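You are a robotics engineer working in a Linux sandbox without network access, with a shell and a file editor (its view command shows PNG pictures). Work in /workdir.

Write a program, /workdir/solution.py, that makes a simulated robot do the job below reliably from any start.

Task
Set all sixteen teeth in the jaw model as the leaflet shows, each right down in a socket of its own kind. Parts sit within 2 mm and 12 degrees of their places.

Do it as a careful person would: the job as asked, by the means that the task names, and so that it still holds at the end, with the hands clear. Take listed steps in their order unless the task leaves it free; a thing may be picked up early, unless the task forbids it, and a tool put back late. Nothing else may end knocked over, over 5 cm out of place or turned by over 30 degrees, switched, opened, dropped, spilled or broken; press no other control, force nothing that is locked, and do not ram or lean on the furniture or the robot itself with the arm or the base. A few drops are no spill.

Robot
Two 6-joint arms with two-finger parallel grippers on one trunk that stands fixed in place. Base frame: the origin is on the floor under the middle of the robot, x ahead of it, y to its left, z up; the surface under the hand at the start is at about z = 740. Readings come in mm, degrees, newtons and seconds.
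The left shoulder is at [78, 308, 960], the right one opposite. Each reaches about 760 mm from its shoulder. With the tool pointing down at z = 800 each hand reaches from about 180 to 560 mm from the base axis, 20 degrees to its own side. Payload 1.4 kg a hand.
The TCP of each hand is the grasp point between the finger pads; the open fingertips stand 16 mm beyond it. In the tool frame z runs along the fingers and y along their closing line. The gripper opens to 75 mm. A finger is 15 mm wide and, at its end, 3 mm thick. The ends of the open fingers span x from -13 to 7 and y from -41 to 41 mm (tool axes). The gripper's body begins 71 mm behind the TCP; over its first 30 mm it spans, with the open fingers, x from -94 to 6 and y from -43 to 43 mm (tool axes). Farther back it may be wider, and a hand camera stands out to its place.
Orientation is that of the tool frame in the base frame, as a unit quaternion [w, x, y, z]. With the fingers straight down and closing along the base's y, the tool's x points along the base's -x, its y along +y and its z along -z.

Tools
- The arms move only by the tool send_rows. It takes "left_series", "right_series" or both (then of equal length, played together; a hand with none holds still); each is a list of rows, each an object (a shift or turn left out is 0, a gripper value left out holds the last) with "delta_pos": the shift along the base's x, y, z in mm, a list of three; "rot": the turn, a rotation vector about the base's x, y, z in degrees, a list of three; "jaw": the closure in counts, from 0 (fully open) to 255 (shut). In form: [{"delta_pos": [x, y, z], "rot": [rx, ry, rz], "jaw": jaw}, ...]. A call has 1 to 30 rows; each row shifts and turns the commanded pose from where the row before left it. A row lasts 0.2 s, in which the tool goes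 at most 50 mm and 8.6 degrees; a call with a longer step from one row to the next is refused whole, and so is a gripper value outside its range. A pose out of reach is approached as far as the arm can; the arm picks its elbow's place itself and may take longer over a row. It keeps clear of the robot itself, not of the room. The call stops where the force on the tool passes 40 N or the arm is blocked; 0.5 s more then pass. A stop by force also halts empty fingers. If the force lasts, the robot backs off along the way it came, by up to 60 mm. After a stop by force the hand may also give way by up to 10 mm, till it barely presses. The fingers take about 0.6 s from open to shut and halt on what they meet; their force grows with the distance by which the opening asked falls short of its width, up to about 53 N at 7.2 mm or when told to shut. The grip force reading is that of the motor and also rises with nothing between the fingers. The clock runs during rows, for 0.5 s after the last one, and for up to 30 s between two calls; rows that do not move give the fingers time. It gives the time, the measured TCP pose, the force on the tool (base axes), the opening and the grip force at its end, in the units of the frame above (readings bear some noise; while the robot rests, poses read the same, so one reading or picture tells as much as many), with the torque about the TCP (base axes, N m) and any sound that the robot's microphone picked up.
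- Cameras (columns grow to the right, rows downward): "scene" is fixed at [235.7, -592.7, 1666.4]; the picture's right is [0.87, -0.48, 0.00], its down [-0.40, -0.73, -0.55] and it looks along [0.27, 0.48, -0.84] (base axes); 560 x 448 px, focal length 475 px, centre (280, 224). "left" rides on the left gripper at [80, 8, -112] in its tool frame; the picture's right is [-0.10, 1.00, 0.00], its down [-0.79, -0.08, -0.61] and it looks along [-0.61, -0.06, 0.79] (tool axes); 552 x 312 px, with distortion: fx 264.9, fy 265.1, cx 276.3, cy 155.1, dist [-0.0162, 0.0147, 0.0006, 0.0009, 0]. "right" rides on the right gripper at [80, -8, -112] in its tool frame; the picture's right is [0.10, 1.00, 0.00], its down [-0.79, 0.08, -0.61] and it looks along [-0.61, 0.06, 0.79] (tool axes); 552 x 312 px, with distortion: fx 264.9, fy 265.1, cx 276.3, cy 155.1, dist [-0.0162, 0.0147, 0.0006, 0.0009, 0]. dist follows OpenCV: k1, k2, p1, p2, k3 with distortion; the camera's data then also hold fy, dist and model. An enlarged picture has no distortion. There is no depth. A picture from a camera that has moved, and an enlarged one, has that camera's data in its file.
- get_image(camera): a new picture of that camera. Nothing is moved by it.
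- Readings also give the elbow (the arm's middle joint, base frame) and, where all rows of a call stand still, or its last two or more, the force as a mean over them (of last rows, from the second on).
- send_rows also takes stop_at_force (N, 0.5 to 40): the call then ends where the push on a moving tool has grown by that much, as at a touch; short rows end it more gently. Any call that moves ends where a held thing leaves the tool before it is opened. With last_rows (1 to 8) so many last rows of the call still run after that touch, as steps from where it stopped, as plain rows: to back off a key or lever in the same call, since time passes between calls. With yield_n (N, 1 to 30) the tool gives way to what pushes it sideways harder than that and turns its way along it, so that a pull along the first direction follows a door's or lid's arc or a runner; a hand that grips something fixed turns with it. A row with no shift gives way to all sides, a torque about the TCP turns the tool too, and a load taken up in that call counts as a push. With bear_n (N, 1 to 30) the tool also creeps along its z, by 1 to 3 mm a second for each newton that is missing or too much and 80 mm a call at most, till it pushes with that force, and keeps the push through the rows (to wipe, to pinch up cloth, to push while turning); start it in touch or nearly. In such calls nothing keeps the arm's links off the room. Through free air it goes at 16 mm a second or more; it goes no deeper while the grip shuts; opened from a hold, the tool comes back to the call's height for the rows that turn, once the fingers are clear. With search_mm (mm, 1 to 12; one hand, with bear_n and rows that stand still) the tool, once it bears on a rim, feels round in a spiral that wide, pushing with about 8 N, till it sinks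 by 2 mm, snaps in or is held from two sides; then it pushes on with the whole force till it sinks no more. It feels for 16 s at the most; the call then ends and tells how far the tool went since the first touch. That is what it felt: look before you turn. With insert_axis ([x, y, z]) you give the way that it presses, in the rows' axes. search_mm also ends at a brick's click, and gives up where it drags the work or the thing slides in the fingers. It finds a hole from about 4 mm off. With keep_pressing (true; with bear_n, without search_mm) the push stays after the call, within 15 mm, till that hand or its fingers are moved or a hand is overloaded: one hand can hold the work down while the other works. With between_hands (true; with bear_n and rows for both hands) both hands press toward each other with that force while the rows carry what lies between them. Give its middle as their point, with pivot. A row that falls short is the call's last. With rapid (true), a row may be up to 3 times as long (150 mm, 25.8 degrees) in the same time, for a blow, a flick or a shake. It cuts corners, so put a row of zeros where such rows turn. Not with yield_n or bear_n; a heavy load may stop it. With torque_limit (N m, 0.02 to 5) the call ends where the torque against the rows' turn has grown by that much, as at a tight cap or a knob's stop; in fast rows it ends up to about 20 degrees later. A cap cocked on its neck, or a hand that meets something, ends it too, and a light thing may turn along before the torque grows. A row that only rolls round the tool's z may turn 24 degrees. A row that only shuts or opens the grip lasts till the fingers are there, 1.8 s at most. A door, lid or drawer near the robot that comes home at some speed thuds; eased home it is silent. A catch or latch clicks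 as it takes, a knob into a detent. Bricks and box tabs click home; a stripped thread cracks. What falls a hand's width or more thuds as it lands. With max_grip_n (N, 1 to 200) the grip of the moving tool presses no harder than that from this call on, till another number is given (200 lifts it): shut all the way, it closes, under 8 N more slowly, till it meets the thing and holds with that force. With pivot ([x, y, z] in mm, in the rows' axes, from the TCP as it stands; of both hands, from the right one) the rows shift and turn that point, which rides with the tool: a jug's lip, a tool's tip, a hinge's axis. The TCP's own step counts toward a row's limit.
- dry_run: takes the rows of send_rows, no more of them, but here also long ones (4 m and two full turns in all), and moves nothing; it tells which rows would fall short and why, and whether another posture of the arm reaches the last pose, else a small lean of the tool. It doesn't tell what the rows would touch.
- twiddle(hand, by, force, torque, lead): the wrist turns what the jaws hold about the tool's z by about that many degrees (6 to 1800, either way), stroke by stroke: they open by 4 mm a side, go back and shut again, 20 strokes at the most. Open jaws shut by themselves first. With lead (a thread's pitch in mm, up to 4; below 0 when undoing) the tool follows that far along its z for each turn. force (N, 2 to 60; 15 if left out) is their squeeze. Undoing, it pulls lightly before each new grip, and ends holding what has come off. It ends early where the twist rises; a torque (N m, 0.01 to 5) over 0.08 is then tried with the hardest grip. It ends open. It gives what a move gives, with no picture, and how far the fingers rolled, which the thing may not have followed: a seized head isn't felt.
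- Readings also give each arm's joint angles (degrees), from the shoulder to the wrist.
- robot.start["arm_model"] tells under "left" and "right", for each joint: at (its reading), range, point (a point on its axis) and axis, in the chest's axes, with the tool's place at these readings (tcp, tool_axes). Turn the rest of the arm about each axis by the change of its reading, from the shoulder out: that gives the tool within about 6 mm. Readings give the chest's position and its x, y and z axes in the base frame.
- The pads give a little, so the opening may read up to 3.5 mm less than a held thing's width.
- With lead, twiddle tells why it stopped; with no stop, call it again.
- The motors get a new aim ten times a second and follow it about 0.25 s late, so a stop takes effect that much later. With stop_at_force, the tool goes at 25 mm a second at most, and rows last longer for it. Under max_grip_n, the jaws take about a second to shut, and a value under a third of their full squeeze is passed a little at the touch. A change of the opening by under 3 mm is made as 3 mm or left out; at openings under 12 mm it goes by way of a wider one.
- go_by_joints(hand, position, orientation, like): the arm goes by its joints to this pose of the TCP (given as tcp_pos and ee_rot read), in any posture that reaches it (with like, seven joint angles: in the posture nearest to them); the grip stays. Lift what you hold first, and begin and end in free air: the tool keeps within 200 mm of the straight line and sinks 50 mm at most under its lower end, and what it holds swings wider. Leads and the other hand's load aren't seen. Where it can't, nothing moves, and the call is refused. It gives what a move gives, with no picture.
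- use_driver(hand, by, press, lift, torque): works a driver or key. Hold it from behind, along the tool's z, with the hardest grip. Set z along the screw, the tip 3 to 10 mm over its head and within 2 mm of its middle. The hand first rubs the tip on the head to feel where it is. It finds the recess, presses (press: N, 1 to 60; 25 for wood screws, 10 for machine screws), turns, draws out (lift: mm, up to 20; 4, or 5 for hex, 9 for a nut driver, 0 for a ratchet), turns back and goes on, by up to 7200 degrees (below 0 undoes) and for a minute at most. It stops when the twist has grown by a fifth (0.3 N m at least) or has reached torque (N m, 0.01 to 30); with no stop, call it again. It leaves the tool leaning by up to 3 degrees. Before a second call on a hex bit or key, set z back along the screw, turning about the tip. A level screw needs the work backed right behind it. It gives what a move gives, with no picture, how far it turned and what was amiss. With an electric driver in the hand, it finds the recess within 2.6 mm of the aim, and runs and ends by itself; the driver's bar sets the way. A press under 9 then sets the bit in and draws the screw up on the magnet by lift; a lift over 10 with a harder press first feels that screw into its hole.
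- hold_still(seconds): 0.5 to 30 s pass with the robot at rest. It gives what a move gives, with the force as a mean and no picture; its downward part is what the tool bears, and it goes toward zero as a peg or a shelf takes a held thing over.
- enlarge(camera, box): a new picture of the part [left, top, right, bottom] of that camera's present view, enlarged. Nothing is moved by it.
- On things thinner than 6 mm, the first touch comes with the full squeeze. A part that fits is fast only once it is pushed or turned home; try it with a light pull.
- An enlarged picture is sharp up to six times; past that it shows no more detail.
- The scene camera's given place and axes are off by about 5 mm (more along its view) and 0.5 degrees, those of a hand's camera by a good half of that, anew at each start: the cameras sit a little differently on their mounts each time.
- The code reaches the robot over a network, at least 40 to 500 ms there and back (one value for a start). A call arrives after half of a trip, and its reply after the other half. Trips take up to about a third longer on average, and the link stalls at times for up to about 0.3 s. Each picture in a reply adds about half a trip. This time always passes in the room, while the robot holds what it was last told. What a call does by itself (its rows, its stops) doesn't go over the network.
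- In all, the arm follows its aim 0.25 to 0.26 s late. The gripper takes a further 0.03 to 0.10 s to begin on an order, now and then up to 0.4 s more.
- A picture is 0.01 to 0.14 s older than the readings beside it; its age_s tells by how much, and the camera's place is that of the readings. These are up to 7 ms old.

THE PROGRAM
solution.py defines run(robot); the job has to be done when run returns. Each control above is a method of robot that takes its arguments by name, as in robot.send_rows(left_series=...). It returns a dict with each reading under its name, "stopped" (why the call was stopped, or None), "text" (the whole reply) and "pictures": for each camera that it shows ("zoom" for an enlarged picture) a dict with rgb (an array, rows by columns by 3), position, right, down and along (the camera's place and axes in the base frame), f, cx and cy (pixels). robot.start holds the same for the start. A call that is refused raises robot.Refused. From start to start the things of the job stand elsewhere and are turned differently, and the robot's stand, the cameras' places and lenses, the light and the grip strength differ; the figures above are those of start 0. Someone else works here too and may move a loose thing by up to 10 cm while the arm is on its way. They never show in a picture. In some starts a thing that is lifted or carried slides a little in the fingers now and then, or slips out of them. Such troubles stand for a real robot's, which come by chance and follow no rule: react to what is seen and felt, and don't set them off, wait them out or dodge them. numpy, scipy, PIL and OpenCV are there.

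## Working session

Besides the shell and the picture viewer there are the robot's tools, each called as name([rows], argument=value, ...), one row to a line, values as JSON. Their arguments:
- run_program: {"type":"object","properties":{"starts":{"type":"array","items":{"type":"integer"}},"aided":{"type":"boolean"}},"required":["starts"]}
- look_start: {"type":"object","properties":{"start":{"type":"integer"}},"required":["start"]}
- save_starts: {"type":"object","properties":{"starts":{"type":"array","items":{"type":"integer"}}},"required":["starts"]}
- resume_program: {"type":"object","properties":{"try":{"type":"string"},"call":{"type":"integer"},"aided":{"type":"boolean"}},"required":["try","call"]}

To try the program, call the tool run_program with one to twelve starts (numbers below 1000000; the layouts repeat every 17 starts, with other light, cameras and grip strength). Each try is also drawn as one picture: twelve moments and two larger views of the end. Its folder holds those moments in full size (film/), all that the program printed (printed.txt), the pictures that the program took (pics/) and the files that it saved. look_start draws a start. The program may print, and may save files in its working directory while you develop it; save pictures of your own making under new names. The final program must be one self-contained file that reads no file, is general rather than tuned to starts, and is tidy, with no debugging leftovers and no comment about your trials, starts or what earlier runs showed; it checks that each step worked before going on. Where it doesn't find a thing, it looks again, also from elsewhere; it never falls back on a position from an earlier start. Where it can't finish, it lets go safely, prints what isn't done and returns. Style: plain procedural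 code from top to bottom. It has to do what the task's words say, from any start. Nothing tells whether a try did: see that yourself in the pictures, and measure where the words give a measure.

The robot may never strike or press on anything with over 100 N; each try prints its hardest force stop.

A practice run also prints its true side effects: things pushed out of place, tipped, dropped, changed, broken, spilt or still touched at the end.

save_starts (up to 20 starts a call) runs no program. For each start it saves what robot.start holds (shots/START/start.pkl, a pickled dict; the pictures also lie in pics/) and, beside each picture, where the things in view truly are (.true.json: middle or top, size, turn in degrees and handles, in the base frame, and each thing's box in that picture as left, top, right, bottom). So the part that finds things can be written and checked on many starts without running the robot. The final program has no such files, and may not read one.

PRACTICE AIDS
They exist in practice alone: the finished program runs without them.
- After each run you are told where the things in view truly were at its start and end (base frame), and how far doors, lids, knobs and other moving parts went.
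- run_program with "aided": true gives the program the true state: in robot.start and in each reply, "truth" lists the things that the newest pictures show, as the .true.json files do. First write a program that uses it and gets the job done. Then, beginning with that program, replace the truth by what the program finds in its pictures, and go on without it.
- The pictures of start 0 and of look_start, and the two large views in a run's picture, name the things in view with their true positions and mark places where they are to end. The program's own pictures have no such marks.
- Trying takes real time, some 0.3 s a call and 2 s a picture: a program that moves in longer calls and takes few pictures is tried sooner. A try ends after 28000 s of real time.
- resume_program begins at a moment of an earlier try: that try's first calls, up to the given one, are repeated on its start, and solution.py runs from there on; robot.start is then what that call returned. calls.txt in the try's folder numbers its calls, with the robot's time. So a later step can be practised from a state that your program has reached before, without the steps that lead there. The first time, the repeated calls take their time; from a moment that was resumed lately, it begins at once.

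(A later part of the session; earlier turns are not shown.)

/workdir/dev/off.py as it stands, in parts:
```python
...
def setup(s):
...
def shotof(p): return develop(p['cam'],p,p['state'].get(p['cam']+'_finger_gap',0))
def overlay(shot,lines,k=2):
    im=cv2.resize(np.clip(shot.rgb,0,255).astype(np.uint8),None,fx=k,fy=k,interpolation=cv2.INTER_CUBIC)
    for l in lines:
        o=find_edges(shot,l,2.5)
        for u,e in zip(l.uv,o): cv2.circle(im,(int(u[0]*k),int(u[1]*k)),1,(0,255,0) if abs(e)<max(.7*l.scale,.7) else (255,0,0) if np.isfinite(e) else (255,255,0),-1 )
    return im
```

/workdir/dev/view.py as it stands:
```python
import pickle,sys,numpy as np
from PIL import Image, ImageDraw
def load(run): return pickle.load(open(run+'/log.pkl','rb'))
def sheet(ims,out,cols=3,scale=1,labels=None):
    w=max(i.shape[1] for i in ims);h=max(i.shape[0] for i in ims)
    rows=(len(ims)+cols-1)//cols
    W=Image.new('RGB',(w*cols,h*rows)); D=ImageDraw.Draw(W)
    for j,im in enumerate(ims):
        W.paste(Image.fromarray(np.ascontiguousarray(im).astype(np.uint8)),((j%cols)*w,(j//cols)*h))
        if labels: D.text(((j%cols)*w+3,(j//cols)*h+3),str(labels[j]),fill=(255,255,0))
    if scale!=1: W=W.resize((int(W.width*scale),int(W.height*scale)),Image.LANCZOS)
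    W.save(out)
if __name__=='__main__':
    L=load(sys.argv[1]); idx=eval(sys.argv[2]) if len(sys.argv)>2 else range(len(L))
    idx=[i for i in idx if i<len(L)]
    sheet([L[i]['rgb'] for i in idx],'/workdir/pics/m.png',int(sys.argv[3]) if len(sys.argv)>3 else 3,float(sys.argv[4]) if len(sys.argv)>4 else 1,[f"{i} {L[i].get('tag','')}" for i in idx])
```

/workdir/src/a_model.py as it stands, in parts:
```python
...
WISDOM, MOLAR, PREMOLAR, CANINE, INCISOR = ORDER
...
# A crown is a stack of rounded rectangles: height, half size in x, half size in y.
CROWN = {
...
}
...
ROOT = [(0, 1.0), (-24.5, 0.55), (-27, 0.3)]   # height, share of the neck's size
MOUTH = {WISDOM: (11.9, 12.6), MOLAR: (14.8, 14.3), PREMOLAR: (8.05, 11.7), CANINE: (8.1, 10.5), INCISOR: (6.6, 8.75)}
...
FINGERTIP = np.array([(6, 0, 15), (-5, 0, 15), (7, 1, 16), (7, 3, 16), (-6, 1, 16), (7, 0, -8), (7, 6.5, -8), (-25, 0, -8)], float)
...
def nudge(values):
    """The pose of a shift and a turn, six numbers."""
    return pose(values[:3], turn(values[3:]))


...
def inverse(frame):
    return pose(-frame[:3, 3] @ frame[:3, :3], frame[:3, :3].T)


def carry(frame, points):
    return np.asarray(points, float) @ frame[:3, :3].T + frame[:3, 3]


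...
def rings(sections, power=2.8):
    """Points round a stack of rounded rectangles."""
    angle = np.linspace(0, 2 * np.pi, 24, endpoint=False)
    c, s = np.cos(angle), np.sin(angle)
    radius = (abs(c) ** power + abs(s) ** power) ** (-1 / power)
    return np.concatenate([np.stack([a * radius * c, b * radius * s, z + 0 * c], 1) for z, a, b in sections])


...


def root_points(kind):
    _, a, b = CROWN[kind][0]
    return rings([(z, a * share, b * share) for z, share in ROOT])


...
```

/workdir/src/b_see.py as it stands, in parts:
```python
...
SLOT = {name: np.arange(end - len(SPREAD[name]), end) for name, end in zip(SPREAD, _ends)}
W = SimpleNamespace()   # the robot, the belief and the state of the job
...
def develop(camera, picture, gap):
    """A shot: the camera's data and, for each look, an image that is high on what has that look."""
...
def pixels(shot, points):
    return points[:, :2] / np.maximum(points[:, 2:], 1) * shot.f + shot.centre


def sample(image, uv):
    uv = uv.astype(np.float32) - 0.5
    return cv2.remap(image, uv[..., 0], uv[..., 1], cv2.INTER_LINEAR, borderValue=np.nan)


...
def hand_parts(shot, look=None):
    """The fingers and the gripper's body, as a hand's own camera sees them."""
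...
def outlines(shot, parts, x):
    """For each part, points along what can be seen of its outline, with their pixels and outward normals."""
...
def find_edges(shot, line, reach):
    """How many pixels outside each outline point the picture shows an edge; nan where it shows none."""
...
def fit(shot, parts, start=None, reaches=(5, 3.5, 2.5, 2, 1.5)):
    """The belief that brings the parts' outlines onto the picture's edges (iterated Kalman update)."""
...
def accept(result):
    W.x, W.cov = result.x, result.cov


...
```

```bash
cd /workdir; python3 - <<'E'
import re
s=open('src/a_model.py').read()
i=s.index("CROWN = {"); j=s.index("ROOT =")
s=s[:i]+'''CROWN = {
    WISDOM: [(0, 10.1, 10.9), (3, 12.6, 12.5), (7.5, 13.5, 13.7), (12, 13.5, 13.4), (16, 12.8, 12.8), (19, 9.6, 9.7), (21, 6, 7.3)],
    MOLAR: [(0, 13, 12.6), (3.5, 16, 14.7), (8, 16.9, 15.7), (13, 17, 15.3), (17, 16.3, 14.9), (20.5, 13, 11.9), (23, 8.6, 7.4)],
    PREMOLAR: [(0, 6.3, 9.9), (4, 9.8, 11.9), (9, 10.7, 12.7), (14.5, 10.8, 12.6), (19.5, 9, 12), (23.5, 3.3, 9), (26, 0.3, 5.6)],
    CANINE: [(0, 6.3, 8.75), (5, 9.1, 10.7), (12, 10.5, 11.1), (18, 10.7, 9.7), (25, 8.1, 6.4), (30, 4.5, 3.4), (33.8, 0.8, 0.7)],
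    INCISOR: [(0, 5.05, 7.15), (4, 6.4, 8.6), (10, 7.3, 9), (16, 7.9, 7.3), (22, 8.2, 4.3), (26.5, 8.1, 2.4), (29, 6.8, 0.5)],
}
SQUARENESS = {WISDOM: 3.2, MOLAR: 3.2, PREMOLAR: 2.8, CANINE: 2.5, INCISOR: 2.5}
'''+s[j:]
s=s.replace('''def root_points(kind):
    _, a, b = CROWN[kind][0]
    return rings([(z, a * share, b * share) for z, share in ROOT])''','''def crown_points(kind):
    return rings(CROWN[kind], SQUARENESS[kind])


def root_points(kind):
    _, a, b = CROWN[kind][0]
    return rings([(z, a * share, b * share) for z, share in ROOT])''')
open('src/a_model.py','w').write(s)
s=open('src/b_see.py').read()
s=s.replace("rings(CROWN[kind])","crown_points(kind)").replace("-np.minimum(high, 110)","-g")
open('src/b_see.py','w').write(s)
E
cat > dev/baf.py <<'E'
exec(open('/workdir/dev/off.py').read())
from scipy.optimize import least_squares
items=[]
for s,run,idx in ((0,'007_start0',range(8)),(0,'008_start0',(0,1)),(2,'008_start2',(0,1)),(7,'008_start7',(0,1)),(16,'008_start16',(0,1))):
    setup(s); L=load('/workdir/runs/'+run)
    for i in idx:
        sh=shotof(L[i]); items.append(dict(sh=sh,key=(s,sh.camera),mount=W.mount[sh.camera]))
keys=sorted({d['key'] for d in items}); cam={k:np.zeros(6) for k in keys}
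V0=FINGERTIP.copy()
for k in keys:
    setup(k[0])
    for rep in range(2):
      for d in items:
        if d['key']==k:
            r=fit(d['sh'],hand_parts(d['sh'],'finger'),None,(12,9,6,4,3,2,1.5)); accept(r); W.cov[SLOT[k[1]+' camera'][:3],SLOT[k[1]+' camera'][:3]]+=1
    cam[k]=W.x[SLOT[k[1]+' camera']]; print(k,cam[k].round(1),round(r.share,2))
cur={}
in_camera=lambda sh,body,x:cur[body]
free=np.ones(V0.shape); V=V0.copy()
for it,reach in enumerate((2,1.5,1,1)):
    M=[]; FINGERTIP=V; ims=[]
    for d in items:
        sh=d['sh']; cur['tool']=inverse(d['mount']@nudge(cam[d['key']])); ls=outlines(sh,hand_parts(sh,'finger'),None)
        for l in ls:
            o=find_edges(sh,l,reach); g=np.isfinite(o)
            M.append((d,np.sign(l.points[0,1]),l.normal[g],(l.uv[g]*l.normal[g]).sum(1)+o[g]))
        ims.append(overlay(sh,ls,1))
    def res(x):
        v=x[:V0.size].reshape(V0.shape); c=dict(zip(keys,x[V0.size:].reshape(-1,6)))
        r=[(n@pixels(d['sh'],carry(inverse(d['mount']@nudge(c[d['key']])),(v+[0,d['sh'].gap/2,0])*[1,sd,1])).T).max(1)-e for d,sd,n,e in M]
        return np.concatenate(r+[(v-V0).ravel()*.5,v[V0[:,1]==0,1]*5,(x[V0.size:].reshape(-1,6)/[4,4,5,.3,.3,.3]).ravel()])
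    r=least_squares(res,np.r_[V.ravel(),np.ravel([cam[k] for k in keys])],loss='soft_l1',f_scale=.5,max_nfev=25)
    V=r.x[:V0.size].reshape(V0.shape); cam=dict(zip(keys,r.x[V0.size:].reshape(-1,6))); print(np.median(np.abs(r.fun)).round(2))
print(V.round(1).tolist())
for k in keys: print(k,cam[k].round(1))
sheet([ims[i] for i in (0,1,4,5,7,10,11,12,13,14,15)],'/workdir/pics/m.png',3,1.1)
E
time python3 dev/baf.py
```

```text
(0, 'left') [ 0.2 -0.6 -6.4  0.3 -0.   0. ] 0.96
(0, 'right') [-2.  -3.8  8.9  0.3 -0.1 -0. ] 0.81
(2, 'left') [-1.3 -1.2 -0.4  0.1 -0.   0. ] 1.0
(2, 'right') [ 0.1 -4.4 -0.   0.1  0.   0.1] 0.69
(7, 'left') [ 2.7 -0.4 -4.8  0.1  0.1  0.1] 0.91
(7, 'right') [-2.4 -2.7  0.   0.  -0.   0.3] 0.64
(16, 'left') [ 1.7 -1.  -1.4  0.1  0.   0. ] 0.96
(16, 'right') [ 0.7 -2.4 -2.5  0.1 -0.  -0.1] 0.97
0.3
0.32
0.27
0.25
[[5.9, -0.0, 15.1], [-4.6, 0.0, 15.7], [6.6, 1.0, 15.6], [6.5, 2.9, 15.8], [-6.0, 1.0, 16.0], [7.0, -0.0, -8.0], [6.8, 6.5, -8.0], [-24.7, -0.0, -8.2]]
(0, 'left') [ 0.3 -0.8 -6.3  0.1 -0.   0. ]
(0, 'right') [-2.6 -3.9  9.   0.   0.2 -0. ]
(2, 'left') [-1.3 -1.1 -0.2 -0.1 -0.   0.1]
(2, 'right') [-0.  -4.4  0.3  0.1  0.1  0.2]
(7, 'left') [ 2.4 -0.3 -4.8 -0.1  0.2  0.2]
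(7, 'right') [-2.8 -2.5 -0.7 -0.2  0.   0.1]
(16, 'left') [ 1.9 -0.9 -1.3  0.  -0.   0.1]
(16, 'right') [ 0.9 -2.5 -2.2 -0.  -0.1 -0.3]
real	0m8.089s
user	0m12.250s
sys	0m0.260s
```

View /workdir/pics/m.png

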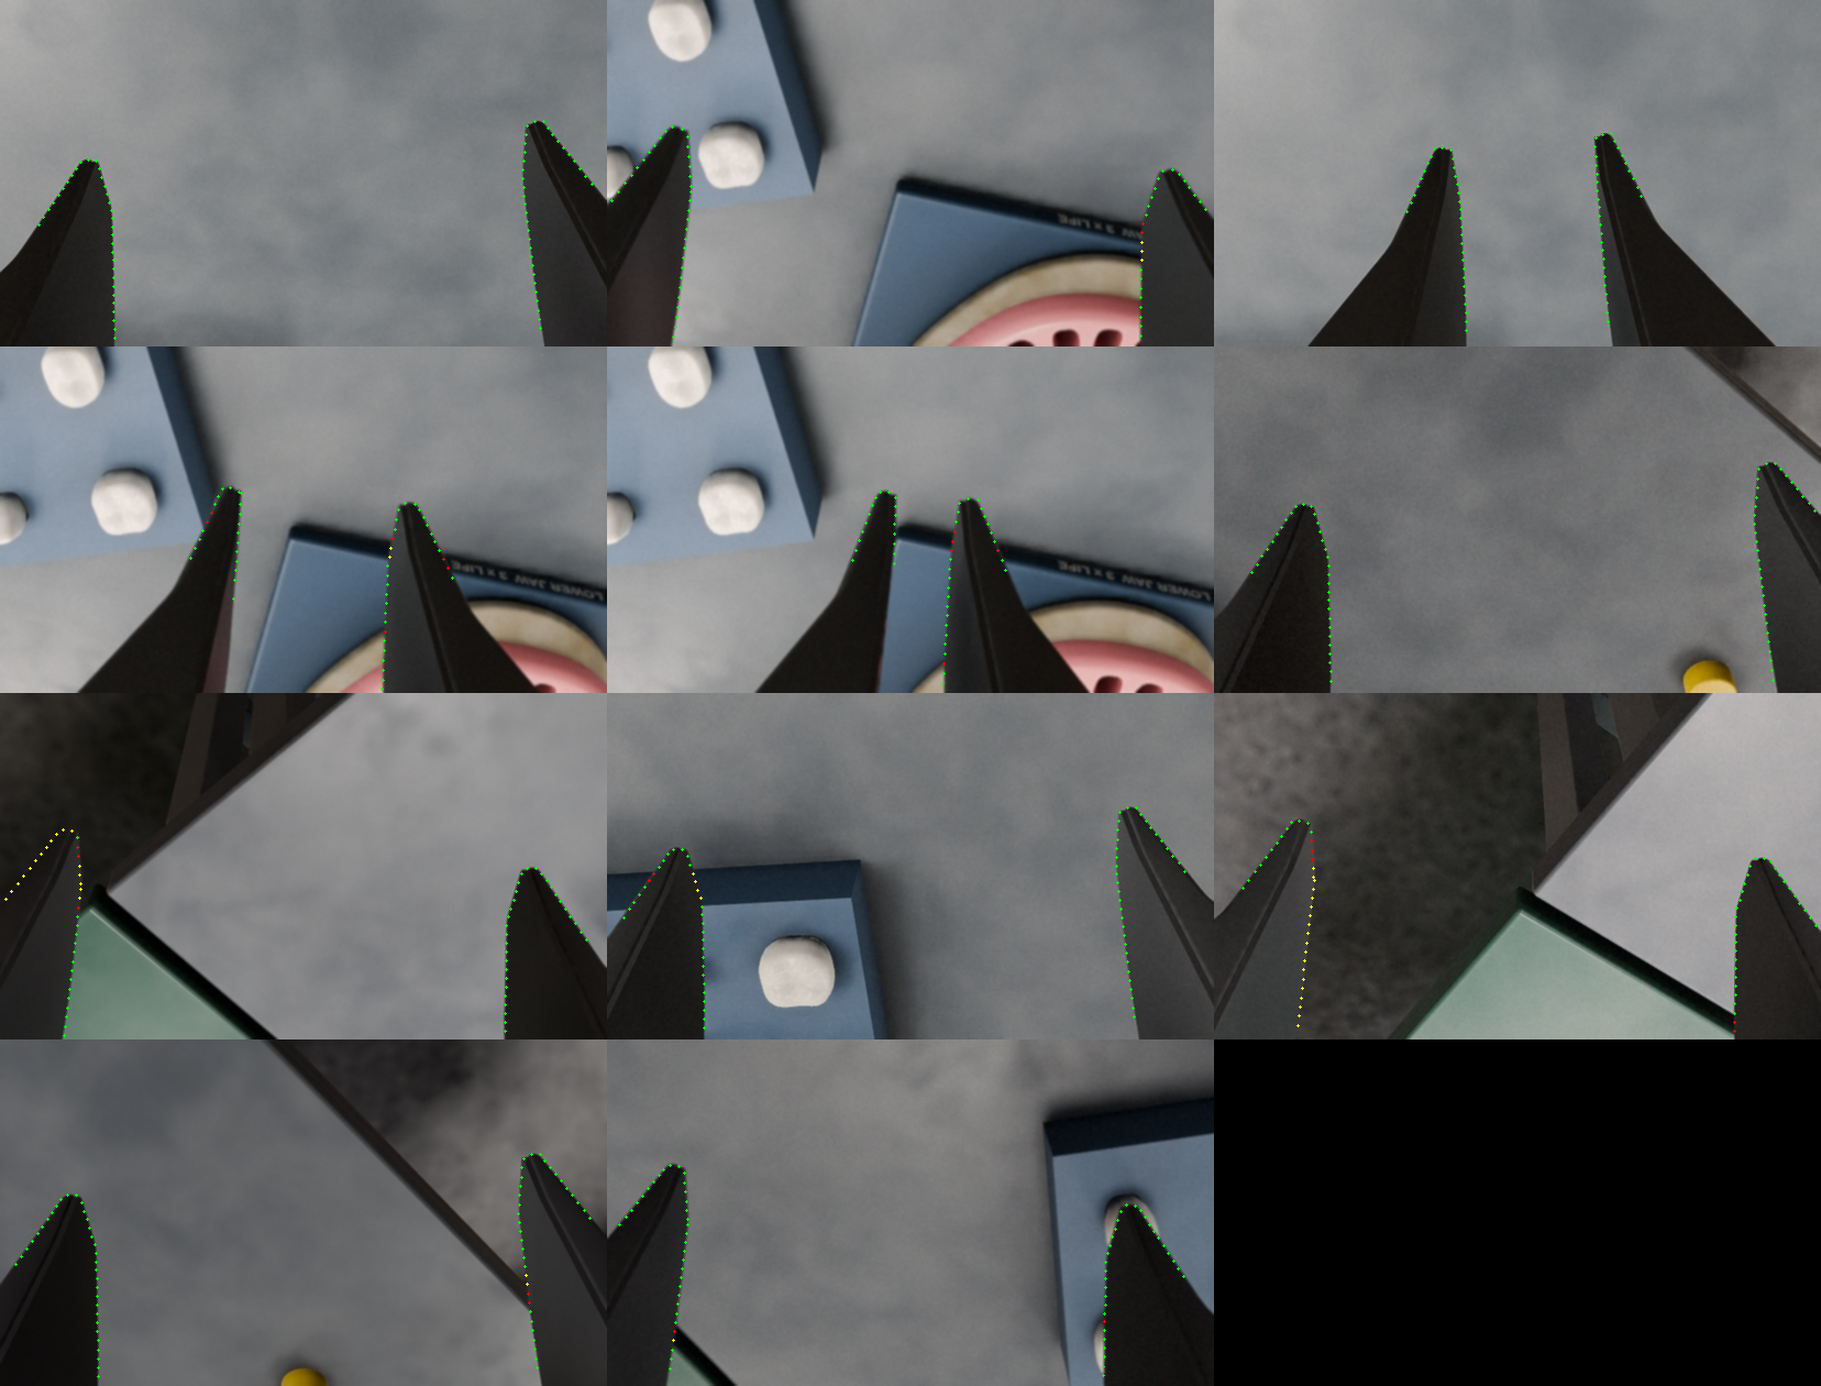

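```bash
cd /workdir; python3 - <<'E'
import json,pickle,numpy as np,sys
sys.path.insert(0,'dev')
LAYS=pickle.load(open('dev/layouts.pkl','rb'))
for s in range(17):
    T={}
    for c in ['scene','left','right']:
        for t in json.load(open(f'shots/{s}/pics/000_{c}.true.json'))['things']:
            if 'tooth' not in t['name']: T[t['name']+str(t.get('centre'))]={k:v for k,v in t.items() if k not in('box',)}
    st=pickle.load(open(f'shots/{s}/start.pkl','rb'))
    print(s,st['left_tcp_pos'],st['right_tcp_pos'],np.round(st['pictures']['scene']['position']),[ (t['name'],t.get('centre'),t.get('size'),t.get('yaw')) for t in T.values()])
E
cat > dev/t5.py <<'E'
exec(open('/workdir/dev/off.py').read())
ims=[]
for s in (0,2,3,6,9,13,15,16):
    st=setup(s); p=st['pictures']['scene']; sh=develop('scene',p,0)
    g=np.arange(-450,451,2.); c=(550,300)
    P=np.stack(np.meshgrid(c[0]-g,c[1]-g,[740],indexing='ij'),-1).reshape(-1,3)
    im=np.nan_to_num(sample(sh.rgb,pixels(sh,carry(inverse(sh.frame),P)).reshape(len(g),len(g),2))).clip(0,255).astype(np.uint8)
    for k in range(0,451,50): im[k,::3]=(255,255,0); im[::3,k]=(255,255,0)
    ims.append(im)
sheet(ims,'/workdir/pics/m.png',4,1,(0,2,3,6,9,13,15,16))
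E
python3 dev/t5.py
```

```text
0 [286.8, 425.5, 969.7] [276.8, -186.8, 1016.0] [ 236. -593. 1666.] []
1 [272.8, 445.3, 971.6] [246.9, -475.1, 1015.9] [ 275.  510. 1719.] []
2 [262.8, 463.8, 971.9] [264.1, -463.9, 971.6] [  44. 1231. 2081.] []
3 [296.4, 401.7, 969.6] [209.6, -512.4, 1001.6] [ 151. 1184. 2052.] []
4 [290.8, 424.0, 971.3] [228.6, -501.3, 972.5] [ 398.  621. 1641.] []
5 [257.0, 475.3, 971.6] [268.1, -456.4, 970.3] [ 308.  647. 1668.] []
6 [246.9, 481.4, 1018.3] [275.0, -442.3, 971.5] [ 308. -682. 1572.] [('yellow filler cap', [290.0, 703.0, 748.0], [27.0, 27.0, 16.0], 5.0)]
7 [320.9, 231.5, 973.2] [293.8, -411.9, 970.7] [  26.  492. 1714.] []
8 [285.4, 432.3, 972.1] [341.8, -194.3, 972.3] [-217. -894. 2207.] []
9 [236.6, 495.0, 1002.9] [283.3, -430.3, 970.3] [ 158. -143. 1848.] []
10 [280.1, 441.6, 971.3] [241.9, -484.5, 971.9] [ 298.  567. 1685.] []
11 [223.7, 502.1, 972.9] [290.7, -417.8, 970.3] [ 286.  -53. 1882.] []
12 [271.2, 447.5, 1015.4] [304.9, -134.3, 1013.7] [ 211.  576. 1643.] []
13 [313.6, 237.7, 972.9] [289.3, -418.4, 967.9] [ 411. -541. 1695.] []
14 [292.3, 416.1, 1009.3] [358.3, -229.3, 972.2] [ 380.  617. 1618.] []
15 [270.3, 453.4, 972.0] [251.3, -470.6, 1021.0] [ 240. -590. 1686.] []
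16 [283.7, 429.4, 970.3] [323.0, -228.4, 972.5] [ -82. -661. 1938.] []
```

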